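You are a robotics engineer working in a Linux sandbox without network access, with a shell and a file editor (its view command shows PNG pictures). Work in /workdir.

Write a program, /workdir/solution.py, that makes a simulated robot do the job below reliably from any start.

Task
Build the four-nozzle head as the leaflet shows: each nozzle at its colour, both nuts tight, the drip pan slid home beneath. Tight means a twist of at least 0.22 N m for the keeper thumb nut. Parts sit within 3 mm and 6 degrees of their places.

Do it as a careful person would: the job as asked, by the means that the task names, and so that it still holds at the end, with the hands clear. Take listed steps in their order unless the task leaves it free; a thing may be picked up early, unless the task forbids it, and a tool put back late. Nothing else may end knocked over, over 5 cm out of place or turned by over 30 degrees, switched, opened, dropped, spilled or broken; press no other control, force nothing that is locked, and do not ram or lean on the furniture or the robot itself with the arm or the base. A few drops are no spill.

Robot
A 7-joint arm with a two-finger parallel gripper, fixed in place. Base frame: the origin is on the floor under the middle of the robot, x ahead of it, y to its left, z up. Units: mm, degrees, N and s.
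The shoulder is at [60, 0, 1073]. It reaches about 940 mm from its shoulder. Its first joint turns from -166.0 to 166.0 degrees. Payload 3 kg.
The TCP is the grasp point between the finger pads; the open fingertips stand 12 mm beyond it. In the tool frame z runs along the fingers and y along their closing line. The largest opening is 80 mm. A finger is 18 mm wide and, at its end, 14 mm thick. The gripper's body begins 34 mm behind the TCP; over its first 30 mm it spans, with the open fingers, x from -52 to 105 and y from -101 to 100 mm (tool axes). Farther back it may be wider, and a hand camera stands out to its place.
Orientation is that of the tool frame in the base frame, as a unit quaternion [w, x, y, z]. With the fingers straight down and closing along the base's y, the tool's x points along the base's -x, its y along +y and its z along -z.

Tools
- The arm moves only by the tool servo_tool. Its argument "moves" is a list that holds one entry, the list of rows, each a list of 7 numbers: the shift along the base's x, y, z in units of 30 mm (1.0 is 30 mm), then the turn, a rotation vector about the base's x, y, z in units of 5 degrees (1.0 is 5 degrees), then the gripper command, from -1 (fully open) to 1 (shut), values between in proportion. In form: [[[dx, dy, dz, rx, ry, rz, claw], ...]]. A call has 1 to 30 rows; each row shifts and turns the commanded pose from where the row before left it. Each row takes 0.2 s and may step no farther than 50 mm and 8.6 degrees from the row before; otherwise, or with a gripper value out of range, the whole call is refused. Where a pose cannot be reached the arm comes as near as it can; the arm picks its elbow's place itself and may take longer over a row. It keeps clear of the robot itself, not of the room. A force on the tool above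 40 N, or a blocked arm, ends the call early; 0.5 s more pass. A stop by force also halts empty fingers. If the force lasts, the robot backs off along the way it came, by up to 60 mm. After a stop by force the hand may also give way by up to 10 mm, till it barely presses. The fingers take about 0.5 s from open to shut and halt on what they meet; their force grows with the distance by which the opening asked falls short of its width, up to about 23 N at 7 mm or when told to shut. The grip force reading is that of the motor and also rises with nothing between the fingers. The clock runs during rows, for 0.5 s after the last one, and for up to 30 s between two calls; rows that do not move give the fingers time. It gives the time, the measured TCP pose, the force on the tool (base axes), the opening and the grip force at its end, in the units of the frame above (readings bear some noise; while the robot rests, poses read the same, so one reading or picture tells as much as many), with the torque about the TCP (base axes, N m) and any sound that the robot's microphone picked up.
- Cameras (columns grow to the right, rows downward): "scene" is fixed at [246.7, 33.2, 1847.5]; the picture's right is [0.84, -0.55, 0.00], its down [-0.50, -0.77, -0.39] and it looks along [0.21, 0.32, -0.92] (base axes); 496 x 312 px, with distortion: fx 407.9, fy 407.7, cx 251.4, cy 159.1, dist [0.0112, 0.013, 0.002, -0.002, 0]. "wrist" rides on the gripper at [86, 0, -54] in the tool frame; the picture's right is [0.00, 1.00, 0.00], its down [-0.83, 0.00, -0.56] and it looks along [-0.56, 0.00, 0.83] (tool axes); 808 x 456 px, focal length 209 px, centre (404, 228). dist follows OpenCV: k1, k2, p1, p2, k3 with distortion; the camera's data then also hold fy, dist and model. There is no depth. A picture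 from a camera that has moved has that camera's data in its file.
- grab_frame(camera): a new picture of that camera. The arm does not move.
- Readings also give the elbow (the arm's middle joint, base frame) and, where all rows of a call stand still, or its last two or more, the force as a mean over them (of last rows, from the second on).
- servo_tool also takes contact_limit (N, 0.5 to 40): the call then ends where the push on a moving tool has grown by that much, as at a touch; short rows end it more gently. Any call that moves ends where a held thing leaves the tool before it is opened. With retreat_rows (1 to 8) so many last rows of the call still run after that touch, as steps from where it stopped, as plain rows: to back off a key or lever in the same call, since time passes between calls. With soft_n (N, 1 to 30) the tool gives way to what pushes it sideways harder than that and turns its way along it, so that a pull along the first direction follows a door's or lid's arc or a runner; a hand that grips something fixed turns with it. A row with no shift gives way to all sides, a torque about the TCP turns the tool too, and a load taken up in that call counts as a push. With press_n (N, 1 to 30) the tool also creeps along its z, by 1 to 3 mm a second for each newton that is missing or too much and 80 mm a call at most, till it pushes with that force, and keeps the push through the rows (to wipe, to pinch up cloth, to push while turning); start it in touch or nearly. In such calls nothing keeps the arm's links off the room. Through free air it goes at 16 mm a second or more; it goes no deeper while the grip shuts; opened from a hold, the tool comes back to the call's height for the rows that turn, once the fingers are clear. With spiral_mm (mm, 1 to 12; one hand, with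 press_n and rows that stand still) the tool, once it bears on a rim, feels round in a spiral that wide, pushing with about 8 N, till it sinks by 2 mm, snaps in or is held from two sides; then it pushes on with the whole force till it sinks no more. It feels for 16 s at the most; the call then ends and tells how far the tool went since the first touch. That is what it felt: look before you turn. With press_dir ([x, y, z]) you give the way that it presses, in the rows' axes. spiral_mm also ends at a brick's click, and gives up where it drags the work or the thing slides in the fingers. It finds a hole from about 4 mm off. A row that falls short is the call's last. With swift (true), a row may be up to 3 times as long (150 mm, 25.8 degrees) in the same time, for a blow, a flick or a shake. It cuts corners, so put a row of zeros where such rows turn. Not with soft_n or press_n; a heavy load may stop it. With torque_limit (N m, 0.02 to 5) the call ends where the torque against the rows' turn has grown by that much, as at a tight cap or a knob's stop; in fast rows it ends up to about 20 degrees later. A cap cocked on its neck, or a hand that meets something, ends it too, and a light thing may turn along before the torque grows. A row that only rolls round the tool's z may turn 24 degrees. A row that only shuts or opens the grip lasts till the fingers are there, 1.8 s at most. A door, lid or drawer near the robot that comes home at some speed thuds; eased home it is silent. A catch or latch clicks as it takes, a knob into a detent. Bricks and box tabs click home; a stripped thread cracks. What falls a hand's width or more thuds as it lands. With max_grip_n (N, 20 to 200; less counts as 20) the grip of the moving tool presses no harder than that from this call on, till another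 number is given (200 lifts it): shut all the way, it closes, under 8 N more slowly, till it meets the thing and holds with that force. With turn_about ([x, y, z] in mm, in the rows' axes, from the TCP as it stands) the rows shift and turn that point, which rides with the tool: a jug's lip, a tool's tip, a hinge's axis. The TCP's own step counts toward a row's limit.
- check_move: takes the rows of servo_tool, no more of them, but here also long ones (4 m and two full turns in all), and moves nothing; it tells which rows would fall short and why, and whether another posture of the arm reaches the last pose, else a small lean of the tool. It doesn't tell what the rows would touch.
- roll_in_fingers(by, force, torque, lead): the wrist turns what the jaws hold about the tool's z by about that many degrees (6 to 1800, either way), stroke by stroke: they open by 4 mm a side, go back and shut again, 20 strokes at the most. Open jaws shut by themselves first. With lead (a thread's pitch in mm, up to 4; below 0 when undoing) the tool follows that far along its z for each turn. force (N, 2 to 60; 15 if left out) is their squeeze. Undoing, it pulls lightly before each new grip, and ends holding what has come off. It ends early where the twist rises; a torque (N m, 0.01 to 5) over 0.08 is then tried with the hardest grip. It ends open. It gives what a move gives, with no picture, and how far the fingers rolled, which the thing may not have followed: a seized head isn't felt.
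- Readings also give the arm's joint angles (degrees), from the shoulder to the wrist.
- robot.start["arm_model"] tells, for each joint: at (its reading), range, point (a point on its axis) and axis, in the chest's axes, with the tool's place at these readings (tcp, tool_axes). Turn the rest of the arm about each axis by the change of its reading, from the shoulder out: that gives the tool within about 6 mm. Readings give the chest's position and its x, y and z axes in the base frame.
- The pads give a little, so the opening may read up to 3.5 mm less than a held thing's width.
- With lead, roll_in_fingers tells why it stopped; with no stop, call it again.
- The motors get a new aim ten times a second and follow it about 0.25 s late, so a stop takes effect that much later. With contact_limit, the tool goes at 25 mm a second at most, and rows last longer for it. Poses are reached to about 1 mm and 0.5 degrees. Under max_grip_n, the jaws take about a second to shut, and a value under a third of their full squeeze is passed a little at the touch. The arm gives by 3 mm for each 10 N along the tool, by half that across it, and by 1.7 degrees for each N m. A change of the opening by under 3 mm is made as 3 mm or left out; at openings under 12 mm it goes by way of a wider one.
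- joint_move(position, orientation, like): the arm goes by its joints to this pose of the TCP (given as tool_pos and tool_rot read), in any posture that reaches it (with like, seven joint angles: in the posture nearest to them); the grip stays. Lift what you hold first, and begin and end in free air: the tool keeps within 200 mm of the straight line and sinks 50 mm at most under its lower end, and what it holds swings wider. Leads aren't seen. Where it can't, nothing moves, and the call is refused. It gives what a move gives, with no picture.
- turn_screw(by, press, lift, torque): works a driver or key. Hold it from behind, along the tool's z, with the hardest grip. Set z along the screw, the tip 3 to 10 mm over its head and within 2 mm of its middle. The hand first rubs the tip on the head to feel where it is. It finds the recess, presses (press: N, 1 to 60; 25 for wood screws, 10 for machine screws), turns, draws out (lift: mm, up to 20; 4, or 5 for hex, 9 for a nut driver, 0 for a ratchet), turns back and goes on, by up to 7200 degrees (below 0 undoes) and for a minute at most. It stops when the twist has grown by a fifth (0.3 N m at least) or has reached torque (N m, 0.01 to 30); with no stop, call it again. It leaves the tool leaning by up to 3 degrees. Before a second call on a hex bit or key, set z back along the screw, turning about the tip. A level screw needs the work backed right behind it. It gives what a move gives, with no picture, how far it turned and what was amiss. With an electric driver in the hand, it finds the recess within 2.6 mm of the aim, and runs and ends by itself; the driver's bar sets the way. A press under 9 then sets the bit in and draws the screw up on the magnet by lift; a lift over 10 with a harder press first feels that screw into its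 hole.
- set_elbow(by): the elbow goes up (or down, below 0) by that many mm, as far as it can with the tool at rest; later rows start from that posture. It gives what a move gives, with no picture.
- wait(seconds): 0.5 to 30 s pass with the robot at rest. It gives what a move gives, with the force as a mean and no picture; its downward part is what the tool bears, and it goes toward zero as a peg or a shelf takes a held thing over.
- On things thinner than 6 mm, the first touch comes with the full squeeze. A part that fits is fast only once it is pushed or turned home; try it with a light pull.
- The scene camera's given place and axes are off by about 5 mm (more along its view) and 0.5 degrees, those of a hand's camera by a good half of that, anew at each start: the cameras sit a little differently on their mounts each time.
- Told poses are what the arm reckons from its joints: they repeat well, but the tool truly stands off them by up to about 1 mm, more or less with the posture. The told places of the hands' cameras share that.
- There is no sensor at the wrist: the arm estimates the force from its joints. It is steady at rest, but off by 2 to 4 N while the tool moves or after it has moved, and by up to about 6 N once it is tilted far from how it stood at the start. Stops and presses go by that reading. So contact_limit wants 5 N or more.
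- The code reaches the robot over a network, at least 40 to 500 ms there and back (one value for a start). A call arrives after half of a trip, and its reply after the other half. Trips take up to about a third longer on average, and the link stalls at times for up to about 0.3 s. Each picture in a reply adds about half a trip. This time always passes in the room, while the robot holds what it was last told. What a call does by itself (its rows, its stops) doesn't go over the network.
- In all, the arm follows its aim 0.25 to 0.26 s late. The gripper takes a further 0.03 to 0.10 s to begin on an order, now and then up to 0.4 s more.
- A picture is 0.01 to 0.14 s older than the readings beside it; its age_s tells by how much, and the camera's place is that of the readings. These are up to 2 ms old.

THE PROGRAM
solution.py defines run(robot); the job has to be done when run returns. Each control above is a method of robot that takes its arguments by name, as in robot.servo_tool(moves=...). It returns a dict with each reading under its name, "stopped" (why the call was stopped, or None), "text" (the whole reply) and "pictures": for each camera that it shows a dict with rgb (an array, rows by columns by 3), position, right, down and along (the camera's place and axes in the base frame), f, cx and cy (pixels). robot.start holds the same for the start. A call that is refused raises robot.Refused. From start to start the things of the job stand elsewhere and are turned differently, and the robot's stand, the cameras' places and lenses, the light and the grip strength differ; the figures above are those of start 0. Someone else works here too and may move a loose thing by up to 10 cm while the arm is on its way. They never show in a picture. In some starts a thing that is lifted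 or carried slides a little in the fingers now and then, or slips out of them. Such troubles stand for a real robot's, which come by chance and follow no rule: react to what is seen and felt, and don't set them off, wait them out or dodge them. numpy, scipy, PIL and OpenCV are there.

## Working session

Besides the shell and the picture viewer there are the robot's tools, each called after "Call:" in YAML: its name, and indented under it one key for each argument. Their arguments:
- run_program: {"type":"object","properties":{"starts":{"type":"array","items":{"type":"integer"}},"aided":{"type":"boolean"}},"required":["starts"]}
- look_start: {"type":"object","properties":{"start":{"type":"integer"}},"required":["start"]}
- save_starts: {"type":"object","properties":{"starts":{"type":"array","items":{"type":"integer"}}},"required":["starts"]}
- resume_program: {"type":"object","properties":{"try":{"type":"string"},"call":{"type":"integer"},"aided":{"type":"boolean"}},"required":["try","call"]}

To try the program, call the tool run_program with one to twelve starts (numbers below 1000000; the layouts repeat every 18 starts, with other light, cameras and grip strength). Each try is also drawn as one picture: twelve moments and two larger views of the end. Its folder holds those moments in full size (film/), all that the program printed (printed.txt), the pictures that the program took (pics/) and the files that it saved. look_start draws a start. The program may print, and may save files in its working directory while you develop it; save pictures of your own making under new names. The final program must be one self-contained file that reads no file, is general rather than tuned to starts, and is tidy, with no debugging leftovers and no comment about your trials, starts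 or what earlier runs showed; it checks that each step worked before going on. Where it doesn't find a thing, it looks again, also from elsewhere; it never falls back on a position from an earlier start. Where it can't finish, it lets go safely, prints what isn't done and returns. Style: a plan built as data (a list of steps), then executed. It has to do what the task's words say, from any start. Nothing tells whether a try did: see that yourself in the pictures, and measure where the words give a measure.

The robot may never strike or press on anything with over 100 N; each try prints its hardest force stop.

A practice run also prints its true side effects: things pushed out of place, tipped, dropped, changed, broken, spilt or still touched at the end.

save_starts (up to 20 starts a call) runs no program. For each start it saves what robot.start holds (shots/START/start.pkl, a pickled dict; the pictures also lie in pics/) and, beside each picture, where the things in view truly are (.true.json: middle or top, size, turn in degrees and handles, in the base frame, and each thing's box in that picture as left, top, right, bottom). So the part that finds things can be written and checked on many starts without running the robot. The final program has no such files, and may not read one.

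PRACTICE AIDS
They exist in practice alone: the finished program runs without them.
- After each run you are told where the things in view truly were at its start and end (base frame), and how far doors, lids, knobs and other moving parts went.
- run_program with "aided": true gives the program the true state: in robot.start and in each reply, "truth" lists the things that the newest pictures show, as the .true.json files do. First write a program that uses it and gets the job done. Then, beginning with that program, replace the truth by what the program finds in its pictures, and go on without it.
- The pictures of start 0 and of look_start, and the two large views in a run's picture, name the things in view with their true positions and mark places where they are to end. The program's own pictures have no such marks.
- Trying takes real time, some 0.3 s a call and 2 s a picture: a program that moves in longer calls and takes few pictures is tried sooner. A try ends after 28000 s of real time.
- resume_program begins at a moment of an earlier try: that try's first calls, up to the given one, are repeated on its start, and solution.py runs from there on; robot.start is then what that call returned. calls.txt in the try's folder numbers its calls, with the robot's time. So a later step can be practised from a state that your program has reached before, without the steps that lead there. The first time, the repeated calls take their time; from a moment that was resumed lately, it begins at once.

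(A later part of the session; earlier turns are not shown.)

View /workdir/runs/050_start4008/film.png

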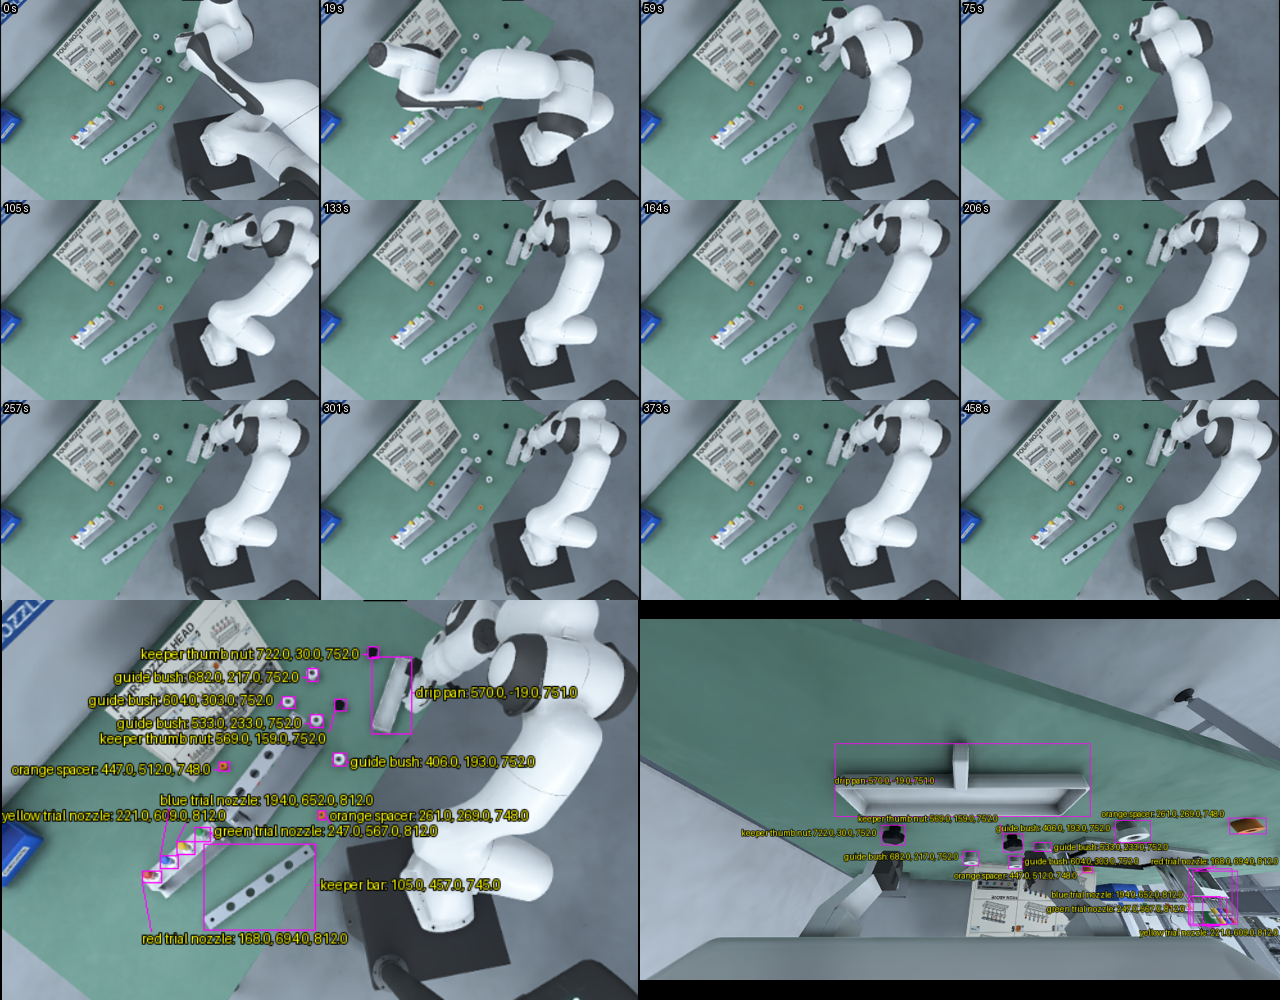

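```bash
cd /workdir && cat src/c_arm.py
```

```text
# ---------------------------------------------------------------- the arm

class Trouble(Exception):
    """An attempt went wrong; the step may be tried again."""


class Dropped(Trouble):
    """The part has left the fingers."""


def stance(position, heading, tilt=0.0):
    """Where the hand stands: its TCP, the way its camera faces, and its fingers' lean that way."""
    midway = bearing(position - SHOULDER) + 45
    return np.array([*position, midway + wrapped(heading - midway), tilt], float)


def tool(s):
    return pose(s[:3], turn("z", s[3]) @ turn("y", 180 - s[4]))


def stance_of(T):
    heading = bearing(T[:3, 1]) - 90
    return stance(T[:3, 3], heading, bearing((-T[2, 2], T[:3, 2] @ towards(heading))))


def moved(s, offset):
    return s + np.r_[offset, 0, 0]


def between(a, b, step, degrees):
    """Evenly spaced stances from just after a up to b."""
    n = max(1.0, np.linalg.norm(b[:3] - a[:3]) / step, np.linalg.norm(b[3:] - a[3:]) / degrees)
    return list(np.linspace(a, b, int(np.ceil(n)) + 1)[1:])


def wrist_of(s):
    """The wrist's pose with the elbow up, and how much room the joints then have (1 is ample)."""
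    pointing = tool(s)[:3, 2]
    flange = s[:3] - 207 * pointing - SHOULDER
    azimuth = bearing(flange)
    radial = towards(azimuth)
    outward = unit(radial - (radial @ pointing) * pointing)
    span = flange - 88 * outward
    length = np.linalg.norm(span)
    bend = np.degrees(np.arccos(min(1, (length ** 2 + 393 ** 2 - 327 ** 2) / (2 * 393 * length)))) + 12
    wrist_bend = bearing((span @ radial, span[2])) - bend - bearing((pointing @ radial, pointing[2]))
    room = min((712 - length) / 25, (length - 208) / 60, (wrapped(wrist_bend) + 24) / 20,
               (156 - abs(s[3] - azimuth - 45)) / 20)
    return pose(SHOULDER + span, np.c_[outward, pointing, np.cross(outward, pointing)]), room


class Arm:
    """Moves the hand and keeps track of the pose that the robot was last told to hold."""

    def __init__(self, robot):
        self.robot, self.claw, self.mount, self.unreached = robot, 80.0, np.eye(4), []
        self.read(robot.start)

    def read(self, reply):
        w, x, y, z = reply["tool_rot"]
        self.reply = reply
        self.T = self.aim = pose(reply["tool_pos"], Rotation.from_quat((x, y, z, w)).as_matrix())
        self.force, self.opening = np.array(reply["force"]), reply["opening"]

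    @property
    def stance(self):
        return stance_of(self.aim)

    def call(self, control, **arguments):
        try:
            self.read(getattr(self.robot, control)(**arguments))
        except self.robot.Refused as refusal:
            raise Trouble(f"the robot refused a move: {refusal}") from refusal
        return self.reply["stopped"]

    def follow(self, stances, **options):
        """Runs one row for each stance. Returns why the arm stopped early, or None."""
        for first in range(0, len(stances), 30):
            rows, aim = [], self.aim
            for s in stances[first:first + 30]:
                T = tool(s)
                spin = Rotation.from_matrix(T[:3, :3] @ aim[:3, :3].T).as_rotvec(degrees=True)
                rows.append([*((T[:3, 3] - aim[:3, 3]) / 30).tolist(), *(spin / 5).tolist(), 1 - self.claw / 40])
                aim = T
            stopped = self.call("servo_tool", moves=[rows], **options)
            if stopped and "left the tool" in stopped:
                raise Dropped("the part slipped out of the fingers")
            if stopped or "out of reach" in self.reply["text"]:
                return stopped or "out of reach"
            if "press_n" not in options:
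                self.aim = aim
        return None

    def move(self, *stances, step=45.0, **options):
        path = [self.stance]
        for s in stances:
            path += between(path[-1], s, step, min(7.5, step))
        stopped = self.follow(path[1:], **options)
        if stopped:
            if "out of reach" in stopped or "robot's body" in stopped:
                self.unreached.append(stances[-1])
            raise Trouble(f"the arm was stopped: {stopped}")

    def rise(self, height):
        self.move(moved(self.stance, height * UP), step=18)

    def settle(self, s):
        """Goes to a stance slowly, and makes up for what the arm still stands off it."""
        self.move(s, step=3)
        error = s[:3] - self.T[:3, 3]
        if 0.7 < np.linalg.norm(error) < 4:
            self.aim = shifted(self.aim, -0.7 * error)
            self.move(s, step=3)

    def reckon(self):
        """In free air: starts anew from the measured pose, should the aim have strayed from it."""
        if np.linalg.norm(self.aim[:3, 3] - self.T[:3, 3]) > 1.8:
            self.aim = self.T

    def advance(self, s, way):
        """Goes gently to a stance, and along the way a little past it, till the hand bears on something.

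        Returns how far short of the stance that was.
        """
        if not self.follow(between(self.stance, moved(s, -1.5 * way), 8, 5), contact_limit=12):
            free = self.force
            for depth in (0.5, 2.0, 3.5, 5.0):
                self.move(moved(s, depth * way), step=2)
                note("advance", depth, (self.aim[:3, 3] - self.T[:3, 3]) @ way, (free - self.force) @ way)
                if (self.aim[:3, 3] - self.T[:3, 3]) @ way > 1.0 or (free - self.force) @ way > 5:
                    break
        return float((s[:3] - self.T[:3, 3]) @ way)

    def feel_in(self, width):
        """Presses down lightly and feels round for a hole, in a spiral this wide."""
        self.follow([self.stance] * 3, press_n=8, spiral_mm=width, press_dir=[0, 0, -1])

    def resists_pull(self):
        """Whether what the fingers hold stays put under a light pull upward."""
        level, s = self.T[2, 3], self.stance
        for pull in (3.5, 6.0):
            self.move(np.r_[s[:2], level + pull, s[3:]], step=2)
            fast = self.T[2, 3] < level + 1.5
            note("thread", pull, self.T[2, 3] - level, self.force)
            if not fast:
                self.reckon()
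            if not fast or self.force[2] < -5:
                break
        self.move(np.r_[s[:2], level - 1, s[3:]], step=2)
        return fast

    def turn_back(self, heading, wrist):
        """Turns the hand back to a heading, at which its last joint had this reading, the way it came."""
        s, near = self.stance, heading + wrist - self.reply["joint angles"][6]
        s[3] = near + wrapped(s[3] - near)
        self.follow(between(s, np.r_[s[:3], heading, 0], 45, 7.5))

    def ease(self):
        """Takes the load off whatever the hand bears on."""
        self.move(np.r_[self.T[:3, 3], self.stance[3:]], step=3)

    def grip(self, opening):
        self.claw = float(np.clip(opening, 0, 80))
        self.follow([self.stance])

    def look(self):
        picture = self.robot.grab_frame(camera="wrist")["pictures"]["wrist"]
        return View(picture, self.opening, self.mount)

    def scene(self):
        return View(self.robot.grab_frame(camera="scene")["pictures"]["scene"])
```

```bash
cd /workdir && cat src/e_plan.py
```

```text
# ---------------------------------------------------------------- choosing grasps and ways

# point: where the pads meet the part. floor: the height on it that the fingertips keep above while
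# it is built in. tilts: the fingers' leans that suit building it in.
Grip = namedtuple("Grip", "point width floor tilts")
GRIPS = {PAN: Grip((0, -42, 14), 12, 4, (8, 16)), BUSH: Grip((0, 0, 20), 34, 15.5, (-16, 16)),
         SPACER: Grip((0, 0, 10), 22, 3, (-16, 16)), KEEPER: Grip((0, 0, 7), 36, 3.5, (-3, 3)),
         NUT: Grip((0, 0, 24), 33, 12, (-2, 2)),
         **{nozzle: Grip((0, 0, 43), 19, 31, (-75, 48)) for nozzle in NOZZLES.values()}}
TILTS = (0, 8, -8, 15, -15, 22, -22, 28, -28, 34, -34, 40, -40, -45, -50)
HEADINGS, SHARES = np.arange(0, 360, 15), np.linspace(0.125, 1, 8)
HOVER, SLACK, TIP_ROOM, EASY_REACH = 42.0, 16.0, 3.0, 560.0
Carry = namedtuple("Carry", "grasp goal heading")


def lean_of(T, heading):
    """How far the top of a pose's z axis leans towards the heading."""
    return bearing((T[2, 2], T[:3, 2] @ towards(heading)))


def centred(in_hand, shape):
    """A part's pose in the hand once the pads have closed on it, which squares it up between them."""
    T = in_hand.copy()
    if not isinstance(shape, Turned):
        across = T[:3, 0 if shape is PAN else 1]
        square = rotation_onto(across, (0, np.sign(across[1]), 0))
    else:
        square = rotation_onto(T[:3, 2], T[:3, 2] * (1, 0, 1))
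    T = pose(rotation=square) @ T
    T[1, 3] = 0.0
    return T


def release_for(in_hand, goal, heading):
    """The stance at this heading that puts the held part's origin and axis where the goal has them."""
    s = stance(goal[:3, 3], heading, wrapped(bearing(-in_hand[[2, 0], 2]) - lean_of(goal, heading)))
    return moved(s, goal[:3, 3] - (tool(s) @ in_hand)[:3, 3])


def heading_for(in_hand, goal):
    """The heading that turns a held bar or pan as the goal has it."""
    return bearing(goal[:3, :3] @ in_hand[1, :3]) - 90


def tip_room(s):
    """The height of the fingertips' lowest corner."""
    return s[2] - FINGERTIP * np.cos(np.radians(s[4])) - 9 * abs(np.sin(np.radians(s[4])))


def headings_at(part):
    """The headings from which the fingers can close on a part as it lies."""
    if not isinstance(part.shape, Turned):
        first = bearing(part.T[:3, 0]) + 90 * (part.shape is PAN)
    elif abs(part.T[2, 2]) < 0.97:
        first = bearing(part.T[:3, 2])
    else:
        return HEADINGS + bearing(part.middle - SHOULDER)
    return [first, first + 180]


def raised(s, z, swerve):
    """The stance at this height over another, drawn in or pushed out as far as the arm's reach asks."""
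    inward = towards(bearing(SHOULDER - s[:3]) + swerve) * np.sign(apart(s, SHOULDER) - EASY_REACH)
    options = [moved(np.r_[s[:2], z, s[3:]], pull * inward) for pull in range(0, 200, 20)]
    least_room = min(0.0, wrist_of(s)[1] - 0.1)
    return next((option for option in options
                 if all(wrist_of(t)[1] > least_room for t in between(s, option, 36, 9))), options[0])


class Planner:
    """Chooses stances and ways that keep clear of the bench's things and of the arm's limits.

    unreached lists the stances that the arm failed to get to; after two failures one is given up.
    """

    def __init__(self, bench, unreached=()):
        self.bench, self.unreached = bench, unreached

    def worth(self, s, opening, rise, target, but=()):
        """How good a stance is to go down to from so far above, with the target in sight."""
        if sum(apart(s, t) < 15 and np.abs(s[3:] - t[3:]).max() < 12 for t in self.unreached) > 1:
            return -np.inf
        room = min(wrist_of(moved(s, h * UP))[1] for h in (0, rise))
        gaps = []
        for h in np.r_[0:rise:14, rise]:
            gaps.append(self.bench.clearance(moved(s, h * UP), opening, but))
            if gaps[-1] < 1:
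                return -np.inf
        eye = (tool(moved(s, 20 * UP)) @ CAMERA)[:3, 3]
        near = [thing for thing in self.bench.things if apart(thing.middle, target) < 12 or thing in but]
        hidden = any(block.hides(target[None], eye, 2)[0] for block in self.bench.blocks(*near)
                     if block.distance(target) > 8)
        turned = abs(s[3] - bearing(s[:3] - SHOULDER))
        return min(*gaps[1:], 9) + 4 * min(room, 1) - turned / 50 - abs(s[4]) / 8 - 8 * hidden

    def carry(self, part, places, rise, final, alongs=(0,)):
        """The best grasp of a part for one of the places, each a goal pose and a heading or None.

        final says that it is to be built in there; alongs are the places along a bar to try.
        """
        grip, best, best_worth = GRIPS[part.shape], None, -np.inf
        opening, floor = grip.width + SLACK, part.footing + TIP_ROOM
        if part.shape in (BUSH, NUT) and part.T[2, 2] < -0.9:
            grip, floor = grip._replace(point=(0, 0, 0)), floor + 10
        for along, tilt in itertools.product(alongs, TILTS):
            point, picks = apply(part.T, np.add(grip.point, (along, 0, 0))), []
            for heading in headings_at(part):
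                s = stance(point, heading, tilt)
                in_hand = inverse(tool(s)) @ part.T
                ends = [(release_for(in_hand, goal, heading_for(in_hand, goal) if h is None else h), goal)
                        for goal, h in places]
                low, high = grip.tilts if final else (-60 if part.shape is PAN else -52, 40)
                ends = [(end, goal) for end, goal in ends if low - 0.5 <= end[4] <= high + 0.5]
                if ends:
                    end, goal = ends[0]
                    floors = (floor, goal[2, 3] + grip.floor if final else TABLE + TIP_ROOM)
                    back = max(0, *((z - tip_room(at)) / np.cos(np.radians(at[4]))
                                    for z, at in zip(floors, (s, end)) if at[4] > -55))
                    s = moved(s, -back * tool(s)[:3, 2])
                    if back < (15 if part.shape in NOZZLES.values() else 12):
                        picks.append((self.worth(s, opening, HOVER, point) - abs(along) / 10, s, ends))
            for worth, s, ends in sorted(picks, key=lambda pick: -pick[0])[:2]:
                in_hand = inverse(tool(s)) @ part.T
                for rank, (end, goal) in enumerate(ends):
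                    if worth + 13 - rank / 8 <= best_worth or worth == -np.inf:
                        break
                    end = moved(release_for(in_hand, goal, end[3]), 4 * UP)
                    total = worth - rank / 8 + self.worth(end, grip.width + 10, rise, goal[:3, 3] + 5 * UP, [part])
                    if total > best_worth:
                        best, best_worth = Carry(s, goal, end[3]), total
            if best_worth > 22 - abs(tilt) / 3 - abs(along) / 5:
                break
        note("carry", part.shape.name, final, best_worth, best and best.grasp, best and best.heading)
        return best

    def free(self, part, T):
        """Whether a part at this pose would lie clear of the other things and of the table's edge."""
        inland = self.bench.from_edge(apply(T, part.shape.skin)).min()
        margin = 50 if isinstance(part.shape, Turned) else 20
        return inland > margin and self.bench.gap(part.shape, T, [part]) > 18

    def can_raise(self, part, T):
        """Whether a round part lying at this pose leaves the hand room to lean in over its head."""
        grip, head = GRIPS[part.shape], bearing(T[:3, 2])
        point = apply(T, grip.point) * (1, 1, 0) + (TABLE + 20) * UP
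        return all(self.worth(stance(point, *way), grip.width + SLACK, HOVER, point, [part]) > -2
                   for way in ((head, -50), (head + 180, 34)))

    def can_roll(self, part, T):
        """Whether the pan, overturned at this pose, leaves the hand room to lean in and roll it back."""
        point = apply(T, GRIPS[PAN].point)
        s = stance(np.r_[point[:2], max(point[2] - 8, TABLE + 35)], bearing(T[:3, 0]) - 90, 40)
        return self.worth(s, GRIPS[PAN].width + SLACK, HOVER, point, [part]) > 0

    def resting_places(self, part):
        """Lists of places on the table from which a part is easier to build in, the best list first."""
        shape, free = part.shape, functools.partial(self.free, part)

        def spots(room, count):
            return [(*spot[:2], bearing(spot - SHOULDER)) for spot in self.bench.free_spots(part, room, count)]

        if not isinstance(shape, Turned):
            turns = (-90, -60, -120, -30, 0, -150, 30) if shape is PAN else range(0, 360, 30)
            goals = [flat(x, y, azimuth + turned) for x, y, azimuth in spots(130, 20) for turned in turns]
            for rest in shape.rests:
                yield [(goal, None) for goal in (level @ rest for level in goals)
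                       if free(goal) and (rest[2, 2] > 0.9 or self.can_roll(part, goal))]
            return
        for lean in () if shape in NOZZLES.values() else (0, 14):
            goals = [(flat(x, y, azimuth + turned + side) @ shape.resting(lean), azimuth + turned)
                     for x, y, azimuth in spots(55, 5) for turned in (0, 180, 45, -45, 90, -90, 135)
                     for side in ((0, 180) if lean else (0,))]
            yield [(goal, heading) for goal, heading in goals if free(goal)]
        lean = angle(part.T[:3, 2], UP)
        lying = 97 if lean > 110 else min(set(shape.leans()) - {0, 180}, key=lambda other: abs(other - lean))
        if lean > 30 or shape in NOZZLES.values():
            goals = (flat(x, y, azimuth + turned) @ shape.resting(lying)
                     for x, y, azimuth in spots(100, 30) for turned in (90, -90, 60, -60, 120, -120))
            goals = itertools.islice((goal for goal in goals if free(goal) and self.can_raise(part, goal)), 16)
            yield [(goal, bearing(goal[:3, 2]) + side) for goal in goals for side in (0, 180)]

    def removal(self, part):
        """The grasp, and the place to set it down, by which a part is best moved; None if there is none."""
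        alongs = (0, 20, -20) if part.shape is KEEPER else (0,)
        return next(filter(None, (self.carry(part, places, HOVER, False, alongs)
                                  for places in self.resting_places(part))), None)

    def any_grasp(self, part):
        """Some stance and slack with which the fingers get round a part as it lies, however tightly; or None.

        A nozzle taken askew swings round as they close, so it needs room for that.
        """
        shape, long = part.shape, part.shape in NOZZLES.values()
        alongs = (20, -12, 43, -38) if long else shape.middle[2:]
        for slack, high, ahead in itertools.product((SLACK, 7), (False, True), (0, 6, -6)):
            grasps = []
            for along, turned, tilt in itertools.product(alongs, HEADINGS, TILTS):
                point, heading = apply(part.T, (0, 0, along)), bearing(part.T[:3, 2]) + turned
                s = stance(point + ahead * towards(heading), heading, tilt)
                s[2] += max(0.0, (point[2] - 4 if high else part.footing + TIP_ROOM) - tip_room(s))
                in_hand = inverse(tool(s)) @ part.T
                skew = abs(in_hand[1, 2])
                worth = self.worth(s, GRIPS[shape].width + slack, HOVER, point) - 12 * skew - abs(along - 20) / 10
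                if worth > -np.inf and (not long or skew < 0.1 or skew < 0.9 and
                                        self.bench.gap(shape, tool(s) @ centred(in_hand, shape), [part]) > 0):
                    grasps.append((worth, s))
            if grasps:
                note("pinch", shape.name, slack, high, ahead, *max(grasps, key=lambda entry: entry[0]))
                return max(grasps, key=lambda entry: entry[0])[1], slack
        return None

    def pinch(self, part):
        """Any grasp of a round part, its slack, and the stance that lays the part as it lies on a free spot."""
        if found := self.any_grasp(part):
            grasp, slack = found
            in_hand = centred(inverse(tool(grasp)) @ part.T, part.shape)
            opening, middle = GRIPS[part.shape].width + SLACK, apply(in_hand, part.shape.middle)
            for spot, turned in itertools.product(self.bench.free_spots(part, 100, 8), (0, 180, 90, -90)):
                end = stance(spot + (grasp[2] - part.footing + TABLE - spot[2]) * UP,
                             bearing(spot - SHOULDER) + turned, grasp[4])
                end = moved(end, (spot - apply(tool(end), middle)) * (1, 1, 0))
                if (self.free(part, tool(end) @ in_hand)
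                        and self.worth(moved(end, 4 * UP), opening, HOVER, spot, [part]) > 0):
                    return grasp, slack, end
        return None

    def slides(self, part, distances):
        """The level shifts that keep a part on the table and bring it no nearer to anything on the way."""
        bench, outline = self.bench, apply(part.T, part.shape.skin)
        least = min(8.0, bench.gap(part.shape, part.T, [part]) - 1)
        shifts = [distance * towards(way) for distance in distances for way in HEADINGS]
        return [shift for shift in shifts if bench.from_edge(outline + shift).min() > 0
                and all(bench.gap(part.shape, shifted(part.T, k * shift), [part]) > least for k in SHARES)]

    def sweep(self, part):
        """Two stances between which the shut fingers push a round part into the open; None if there are none."""
        bench = self.bench
        walls = [block for thing in bench.things if thing.shape in (FRAME, CADDY, LEAFLET)
                 for block in thing.blocks]

        def room(shift):
            return min(bench.from_edge(part.middle + shift),
                       *(wall.distance(part.middle + shift + 70 * UP) for wall in walls))

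        alongs = (5, 35, -30) if part.shape in NOZZLES.values() else part.shape.middle[2:]
        shifts = [shift for shift in self.slides(part, (45, 90)) if room(shift) > room(0) + 12]
        shifts.sort(key=room, reverse=True)
        for back, shift, along in itertools.product((30, 23, 40, 72, 97), shifts, alongs):
            point, way = apply(part.T, (0, 0, along)), unit(shift)
            stroke = shift + min(back - 18, 20) * way
            for tilt, turned in itertools.product((0, 20, -20, 34, -34, -46), (0, 180, 90, -90)):
                start = stance(point - back * way, bearing(way) + turned, tilt)
                start[2] += part.footing + 4 - tip_room(start)
                if (self.worth(start, 0, HOVER, point) > -np.inf and
                        all(bench.clearance(moved(start, k * stroke), 0, [part]) > 1 for k in SHARES)):
                    note("sweep", part.shape.name, along, back, room(0), room(shift), start, stroke)
                    return start, moved(start, stroke)
        return None

    def drag(self, part):
        """A grasp near the end of a bar, and a place to draw it to, over the table, where it is easier to take."""
        alongs = (60, -60, 120, -120, 145, -145)

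        def ease(shift):
            point = apply(part.T, (0, 0, 16)) + shift
            worths = [self.worth(stance(point, heading), GRIPS[part.shape].width + SLACK, HOVER, point, [part])
                      for heading in headings_at(part)]
            return max(*worths, -20 - abs(apart(point, SHOULDER) - EASY_REACH) / 5) - np.linalg.norm(shift) / 40

        for shift in sorted(self.slides(part, (50, 110, 170)), key=ease, reverse=True)[:15]:
            carry = self.carry(part, [(shifted(part.T, shift), None)], HOVER, False, alongs)
            if carry and all(self.bench.clearance(moved(carry.grasp, k * shift), 40, [part]) > 1 for k in SHARES):
                return carry
        return None

    def clear(self, path, opening, part, in_hand):
        """Whether the hand and what it holds can follow the path; the ends may be tighter."""
        stances = [s for a, b in itertools.pairwise(path) for s in between(a, b, 18, 9)]
        least_room = min(0.0, wrist_of(path[0])[1] - 0.2, wrist_of(path[-1])[1] - 0.2)
        for s in stances[len(stances) // 2:] + stances[:len(stances) // 2]:
            out = min(apart(s, end) + 2 * np.abs(s[3:] - end[3:]).sum() for end in (path[0], path[-1]))
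            margin = min(0.5 + out / 3, 12)
            if self.bench.clearance(s, opening, [part], least_room) < margin:
                return False
            if part and out > 1:
                T = tool(s) @ in_hand
                height = apply(T, part.shape.skin)[:, 2].min() - TABLE
                if min(self.bench.gap(part.shape, T, [part]), height) < margin:
                    return False
        return True

    def direct_way(self, start, end, opening, part, in_hand):
        """A clear way between two stances: up or down, across, and up or down again; or None.

        The empty hand keeps to the higher end's level. A held part is kept low for as long as that is clear.
        """
        low, high = sorted((start[2], end[2]))
        heights = np.r_[low:1240:20] if part else np.r_[high:1240:20, high - 20:low - 20:-20]
        middle = (start + end) / 2
        middle[:2] = (SHOULDER + EASY_REACH * towards(bearing(middle[:3] - SHOULDER)))[:2]
        detours = [], [np.r_[middle[:4], 0]], [np.r_[middle[:3], start[3:]], np.r_[middle[:3], end[3:]]]
        for swerve, z in itertools.product((0, 50, -50), heights):
            for detour in detours:
                path = [start, raised(start, z, swerve), *(np.r_[s[:2], z, s[3:]] for s in detour),
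                        raised(end, z, swerve), end]
                if self.clear(path, opening, part, in_hand):
                    for share in (0.85, 0.7, 0.55, 0.4, 0.25) if part and z > start[2] + 20 else ():
                        corner = path[1] + share * (path[2] - path[1])
                        late = [start, np.r_[corner[:2], start[2], corner[3:]], corner, *path[2:]]
                        if self.clear(late, opening, part, in_hand):
                            return late[1:]
                    return path[1:]
        return None

    def way_out(self, s, *load):
        """The nearest stance beside this one from which the hand can rise with nothing over it."""
        beside = (moved(s, distance * towards(way)) for distance in (0, 40, 90) for way in range(0, 360, 45))
        return next((t for t in beside if self.clear([s, t, raised(t, max(t[2], 1020), 0)], *load)), s)

    def way(self, start, end, opening, part=None, in_hand=None):
        """A clear way between two stances, with a step aside at its ends if need be."""
        load = opening, part, in_hand
        if path := self.direct_way(start, end, *load):
            return path
        first, last = self.way_out(start, *load), self.way_out(end, *load)
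        if path := self.direct_way(first, last, *load):
            return [first, *path, end]
        raise Trouble("there is no clear way for the hand")
```

```bash
cd /workdir && cat src/f_job.py; ls runs/050_start4008/; cat dev/mk.sh
```

```text
# ---------------------------------------------------------------- finding and handling the parts

OVERVIEW, EMPTY = 1100.0, 3.0
MARK = (-15.0, -22.0, 103.5)
MARK_TINTS = {"red": (-0.9, 0.0), "yellow": (-0.15, 1.0), "green": (0.8, 0.45), "blue": (0.6, -0.8)}


def around(radius, azimuth, z):
    """A point at this distance and bearing from the shoulder."""
    return (SHOULDER + radius * towards(azimuth)) * (1, 1, 0) + z * UP


class Hands:
    """Finds, fetches and sets down the parts."""

    def __init__(self, robot):
        self.arm, self.bench = Arm(robot), Bench()
        self.planner = Planner(self.bench, self.arm.unreached)
        self.part, self.in_hand = None, None

    @property
    def frame(self):
        return self.bench.all(FRAME)[0]

    @property
    def facing(self):
        return bearing(self.frame.T[:3, 1])

    def travel(self, s, opening=None):
        """Goes to a stance by a clear way; empty fingers first take the given opening."""
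        arm, first = self.arm, []
        if opening not in (None, arm.claw) and not self.part:
            if self.bench.clearance(arm.stance, opening, (), -np.inf) < 3:
                self.back_off(opening)
            arm.claw, first = opening, [arm.stance]
        arm.move(*first, *self.planner.way(arm.stance, s, arm.opening if self.part else arm.claw,
                                           self.part, self.in_hand))
        arm.reckon()

    def untwist(self):
        """Brings the elbow back over the arm, high above the bench, if it has swung to the side."""
        arm = self.arm
        if abs(arm.reply["joint angles"][2]) > 65:
            azimuth = bearing(arm.T[:3, 3] - SHOULDER)
            self.travel(stance(around(420, azimuth, OVERVIEW + 50), azimuth))
            arm.call("joint_move", position=arm.reply["tool_pos"], orientation=arm.reply["tool_rot"],
                     like=[azimuth, -25, 0, 130, 0, 70, 0])

    def views_from(self, stances):
        """A picture from each stance, or from as little above it as leaves the hand clear."""
        views = []
        for s in stances:
            free = [t for t in (moved(s, h * UP) for h in range(0, 140, 20)) if self.bench.clearance(t, 80) > 15]
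            if free:
                self.travel(free[0], 80.0)
                views.append(self.arm.look())
        return views

    def overviews(self):
        """Stances from which the bench is seen from above to both sides of the frame."""
        azimuth = bearing(self.frame.middle - SHOULDER)
        radius = min(apart(self.frame.middle, SHOULDER) + 40, 670)
        return [stance(around(radius, azimuth + side * 8, OVERVIEW - 10), azimuth + side * 70, -15)
                for side in (-1, 1)]

    def about(self, point, height):
        """Stances from which a place on the bench is seen from three sides."""
        azimuth = bearing(point - SHOULDER)
        middle = around(np.clip(apart(point, SHOULDER), 390, 720), azimuth, TABLE + height)
        return [stance(middle - 30 * towards(azimuth + turned), azimuth + turned, -8) for turned in (-75, 15, 105)]

    def facing_frame(self, places):
        return [stance(apply(self.frame.T, at), self.facing + turned, tilt) for at, turned, tilt in places]

    def survey(self):
        """Finds everything on the bench, and how the hand camera sits on its mount."""
        arm, bench = self.arm, self.bench
        scene = arm.scene()
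        mat = scene.on_level(np.argwhere(scene.colours["mat"])[::7, ::-1], TABLE) - SHOULDER
        middle = bearing(unit(mat[np.hypot(mat[:, 0], mat[:, 1]) < 850]).sum(0))
        arm.move(np.r_[arm.stance[:2], OVERVIEW, arm.stance[3:]])
        bench.things, views = [], []
        for azimuths in ((middle + 18, middle - 18), (middle - 55, middle + 55)):
            if not bench.things:
                views += self.views_from(stance(around(450, a, OVERVIEW), a, -8) for a in azimuths)
                bench.outline(views)
                bench.take_stock(views, [FRAME])
        if not bench.things:
            raise Trouble("the frame is not in sight")
        views += self.views_from(self.overviews())
        bench.things = []
        bench.take_stock(views, [shape for shape in STOCK if shape not in NOZZLES.values()])
        for nozzle in NOZZLES.values():
            bench.find_in_caddy(nozzle, views)
        if FRAME in bench.missing():
            raise Trouble("the frame is not in sight")
        frame = self.frame
        close = self.views_from(self.facing_frame((
            ((60, 0, 200), 70, -10), ((0, 20, 250), 0, -25), ((-60, 0, 200), -70, -10), ((0, 10, 180), 0, 0))))
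        result = fit(FRAME, frame.T, views + close, (10, 10, 1, 0, 0, 5), bench.blocks(frame),
                     (10, 6, 4, 3, 2, 1.5, 1.5), mount=arm.mount)
        note("frame", result.T, result.support, arm.mount[:3, 3])
        if result.support < 0.5:
            raise Trouble("the frame is not seen clearly")
        frame.T = result.T
        bench.things = [frame]
        bench.take_stock(views)
        for t in bench.things: note(t.shape.name, t.T)
        self.restock()

    def read_marks(self):
        """The hole for each colour, from the marks on the front of the bridge."""
        for at in ((0, -75, 165), (0, -100, 175), (10, -65, 185)):
            for view in self.views_from(self.facing_frame([(at, 0, 8)])):
                tints = np.array([view.tint(apply(self.frame.T, np.add(MARK, (x, 0, 0))),
                                            apply(self.frame.T, np.add(MARK, (x + 25, 0, 0)))) for x in HOLES])
                likeness = unit(tints) @ unit(np.array(list(MARK_TINTS.values()))).T
                colours = [list(MARK_TINTS)[i] for i in likeness.argmax(1)]
                note("marks", colours, tints.ravel())
                if len(set(colours)) == len(HOLES) and np.linalg.norm(tints, axis=1).min() > 0.25:
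                    return dict(zip(colours, HOLES))
        raise Trouble("the colour marks can't be read")

    def restock(self):
        """Looks for whatever is missing: where it was last, then farther and farther about."""
        bench = self.bench
        azimuth = bearing(self.frame.middle - SHOULDER)
        rounds = [self.about(thing.middle, height) for height in (190, 300) for thing in bench.lost]
        rounds += [self.about(around(600, azimuth + turned, 0), 300) for turned in (-35, 0, 35)]
        for stances in rounds:
            if set(bench.missing()) - {LEAFLET, CADDY}:
                views = self.views_from(stances)
                bench.strike_off(views)
                bench.take_stock(views, fallen=True)

    def refit(self, part, views, spread, reaches=(8, 5, 3, 2, 1.5)):
        """Corrects a part's pose from the pictures, which have to show it there."""
        result = fit(part.shape, part.T, views, spread, self.bench.blocks(part), reaches, bearing(part.T[:3, 2]))
        note("refit", part.shape.name, result.T, result.support, result.count, "by", result.T[:3, 3] - part.T[:3, 3])
        if result.support < part.sure:
            self.bench.lose(part)
            raise Trouble(f"the {part.shape.name} is not where it was")
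        part.T = result.T

    def pick(self, part, grasp, exactly=True, slack=SLACK):
        """Takes hold of a part, aiming the grasp anew from each closer look; exactly is for building in."""
        arm, grip, planned = self.arm, GRIPS[part.shape], part.T
        is_round, lying = isinstance(part.shape, Turned), abs(part.T[2, 2]) < 0.97
        spin = 0 if is_round and not lying and part.shape is not NUT else 30
        roll, pitch = 20 * (lying and part.shape is NUT), 3 * lying
        above, wide = moved(grasp, HOVER * UP), grip.width + SLACK + 14
        self.travel(above, wide if self.bench.clearance(above, wide) > 3 else grip.width + slack)
        views = [arm.look()]
        if self.bench.strike_off(views):
            raise Trouble("something on the bench has been moved")
        self.refit(part, views, (10, 10, 0.5 + lying, roll, pitch, spin))
        if is_round:
            planned = pose(planned[:3, 3], rotation_onto(part.T[:3, 2], planned[:3, 2]) @ part.T[:3, :3])
        grasp = stance_of(part.T @ inverse(planned) @ tool(grasp))
        grasp[2] += max(0.0, part.footing + TIP_ROOM - tip_room(grasp))
        arm.claw = grip.width + slack
        arm.move(moved(grasp, (HOVER - 6) * UP), moved(grasp, 8 * UP), step=15)
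        arm.settle(grasp)
        views.append(arm.look())
        self.refit(part, views, (2, 2, 1, roll / 2, pitch, spin / 5), (3, 2, 1.5))
        arm.grip(0)
        note("gripped", arm.opening, (inverse(views[-1].tool) @ part.T)[:3, 3], arm.T[:3, 3] - views[-1].tool[:3, 3])
        if arm.opening < EMPTY or exactly and not grip.width - 7 < arm.opening < grip.width + 3:
            self.bench.lose(part)
            raise Trouble(f"the fingers missed the {part.shape.name}")
        self.part, self.in_hand = part, centred(inverse(views[-1].tool) @ part.T, part.shape)

    def lift(self):
        """Lifts the held part out of the caddy or its seat, and over the small parts."""
        upright = (self.arm.T @ self.in_hand)[2, 2] > 0.9
        self.arm.rise(86 if self.part.shape in NOZZLES.values() and upright else 36)

    def check_hold(self, view):
        """Measures how the part sits in the fingers. Returns how far it has slid; None if it isn't made out."""
        shape, held, heading = self.part.shape, view.tool @ self.in_hand, self.arm.stance[3]
        best = first = fit(shape, held, [view], (2, 0.5, 3, 0, 4, 0), reaches=(4, 3, 2, 1.5), heading=heading)
        to_beat = first.support + 0.08
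        if first.support < 0.65:
            for drop, pitch in itertools.product((0, 5, -5, 10), (0, -8, 8, -18, 18, -30, 30, -45, 45)):
                guess = nudged(held, np.r_[-drop * UP, pitch * view.tool[:3, 1]], view.tool[:3, 3])
                other = fit(shape, guess, [view], (4, 0.5, 4, 0, 6, 0), heading=heading)
                worth = other.support - max(0.0, angle(other.T[:3, 2], held[:3, 2]) - 4) / 120
                if other.count > 20 and worth > to_beat:
                    best, to_beat = other, worth
        slide = np.abs(apply(best.T, shape.skin) - apply(held, shape.skin)).max()
        note("hold", (inverse(view.tool) @ best.T)[:3, 3], self.in_hand[:3, 3], lean_of(best.T, heading) - lean_of(held, heading), first.support, best.support, best.count, "slide", slide)
        if best.support < self.part.sure:
            return None
        if slide < 2 and isinstance(shape, Turned):
            best = fit(shape, held, [view], (1, 0.5, 0.1, 0, 0.3, 0), reaches=(2, 1.5), heading=heading)
        self.in_hand = centred(inverse(view.tool) @ best.T, shape)
        self.part.T = view.tool @ self.in_hand
        return slide

    def release(self):
        """Opens the fingers from the part and lifts them off it."""
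        part = self.part
        self.arm.ease()
        part.T = self.arm.T @ self.in_hand
        self.arm.grip(GRIPS[part.shape].width + 10)
        self.part = None
        self.arm.rise(HOVER)
        return part

    def set_down(self, goal, heading):
        """Puts the held part on the table. Unless it was put squarely on a flat face, it is then looked for."""
        self.travel(moved(release_for(self.in_hand, goal, heading), HOVER * UP))
        view = self.arm.look()
        if self.bench.strike_off([view], self.part):
            raise Trouble("something on the bench has been moved")
        slide = self.check_hold(view)
        s = release_for(self.in_hand, goal, heading)
        if abs(s[4] - self.arm.stance[4]) > 8:
            s = moved(self.arm.stance, -HOVER * UP)
        s[2] += max(0.0, TABLE + 1 - tip_room(s))
        self.arm.move(moved(s, 20 * UP), step=15)
        self.arm.advance(s, -UP)
        part = self.release()
        axis = goal[:3, 2] if part.shape is PAN else UP
        if slide is None or angle(part.T[:3, 2], axis) > 5:
            self.bench.lose(part)
        else:
            height = goal[2, 3] if part.shape is PAN else TABLE
            part.T = pose((*part.T[:2, 3], height), rotation_onto(part.T[:3, 2], axis) @ part.T[:3, :3])

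    def shift(self, part):
        """Moves a part to a free place that is easy to reach, upright if it can. Returns whether it could."""
        if carry := self.planner.removal(part):
            self.pick(part, carry.grasp, exactly=False)
            self.lift()
            self.set_down(carry.goal, carry.heading)
            return True
        if part.shape is KEEPER and (carry := self.planner.drag(part)):
            self.pick(part, carry.grasp)
            pull = (carry.goal - part.T)[:3, 3] * (1, 1, 0)
            self.arm.move(moved(self.arm.stance, pull + UP), step=12, contact_limit=15)
            self.release()
            part.T = flat(*part.T[:2, 3], bearing(part.T[:3, 0]))
            return True
        if isinstance(part.shape, Turned) and (pinch := self.planner.pinch(part)):
            grasp, slack, end = pinch
            self.pick(part, grasp, exactly=False, slack=slack)
            self.lift()
            self.travel(moved(end, HOVER * UP))
            self.arm.advance(end, -UP)
            self.bench.lose(self.release())
            return True
        if isinstance(part.shape, Turned) and (sweep := self.planner.sweep(part)):
            start, end = sweep
            self.travel(moved(start, HOVER * UP), 0.0)
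            self.bench.lose(part)
            if not self.arm.follow(between(self.arm.stance, start, 8, 5), contact_limit=10):
                self.arm.follow(between(start, end, 8, 5), contact_limit=12)
            self.back_off(0.0)
            return True
        return False

    def fetch(self, shape, places, rise):
        """Takes a part so that it can be built in at one of the places. Returns that place.

        One that lies out of reach or the wrong way for that is first set down in a better place;
        failing that, a part that lies close to it is.
        """
        for _ in range(5):
            self.restock()
            parts = sorted(self.bench.loose(shape), key=lambda part: apart(part.middle, self.arm.T[:3, 3]))
            if not parts:
                raise Trouble(f"no {shape.name} is in sight")
            for part in parts:
                if carry := self.planner.carry(part, places, rise, True):
                    self.pick(part, carry.grasp)
                    self.lift()
                    return carry.goal, carry.heading
            neighbours = [thing for part in parts for thing in self.bench.others(*parts)
                          if thing.loose and thing.shape in (BUSH, SPACER, NUT, KEEPER)
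                          and min(b.distance(apply(part.T, GRIPS[shape].point)) for b in thing.blocks) < 70]
            if not any(self.shift(thing) for thing in parts + neighbours):
                self.bench.lose(parts[0])
                break
        raise Trouble(f"the {shape.name} lies where the fingers can't take it")

    def back_off(self, opening):
        """Lifts the hand, and what it holds, out of a tight place."""
        arm, part = self.arm, self.part
        arm.ease()
        for risen in range(0, 125, 25):
            above = moved(arm.stance, 25 * UP)
            here, there = (self.bench.clearance(s, opening, [part], -np.inf) for s in (arm.stance, above))
            held = self.bench.gap(part.shape, arm.T @ self.in_hand, [part]) if part else FAR
            barred = there < min(0.0, here) - 2 or wrist_of(above)[1] < min(0.0, wrist_of(arm.stance)[1])
            if risen and min(here, held) > 12 or barred or arm.follow(between(arm.stance, above, 12, 5)):
                break

    def let_go(self):
        """Sets down whatever the fingers still hold on a free spot, and backs off."""
        part = self.part
        if part and self.arm.opening < EMPTY:
            self.part = None
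            self.bench.lose(Thing(part.shape, self.arm.T @ self.in_hand))
            self.bench.lose(part)
        elif part:
            self.back_off(self.arm.opening)
            part.T = self.arm.T @ self.in_hand
            for goal, heading in itertools.chain.from_iterable(self.planner.resting_places(part)):
                heading = heading_for(self.in_hand, goal) if heading is None else heading
                s = moved(release_for(self.in_hand, goal, heading), 4 * UP)
                worth = self.planner.worth(s, self.arm.opening + 10, HOVER, goal[:3, 3], [part])
                if abs(s[4]) < 55 and worth > -np.inf:
                    return self.set_down(goal, heading)
            raise Trouble(f"there is no place to set the {part.shape.name} down")
        else:
            self.arm.grip(max(self.arm.claw, self.arm.opening + 10))
        self.back_off(self.arm.opening)


calls.txt
film
film.png
pics
printed.txt
solution.py
# mk.sh [state [count]]: builds the development program
cd /workdir; cat src/*.py dev/harness.py > solution.py
if [ -n "$1" ]; then printf 'def run(robot):\n    resume(robot, "%s", %s)\n' "$1" "${2:-99}" >> solution.py; fi
python -m pyflakes solution.py 2>/dev/null; python -m py_compile solution.py
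```

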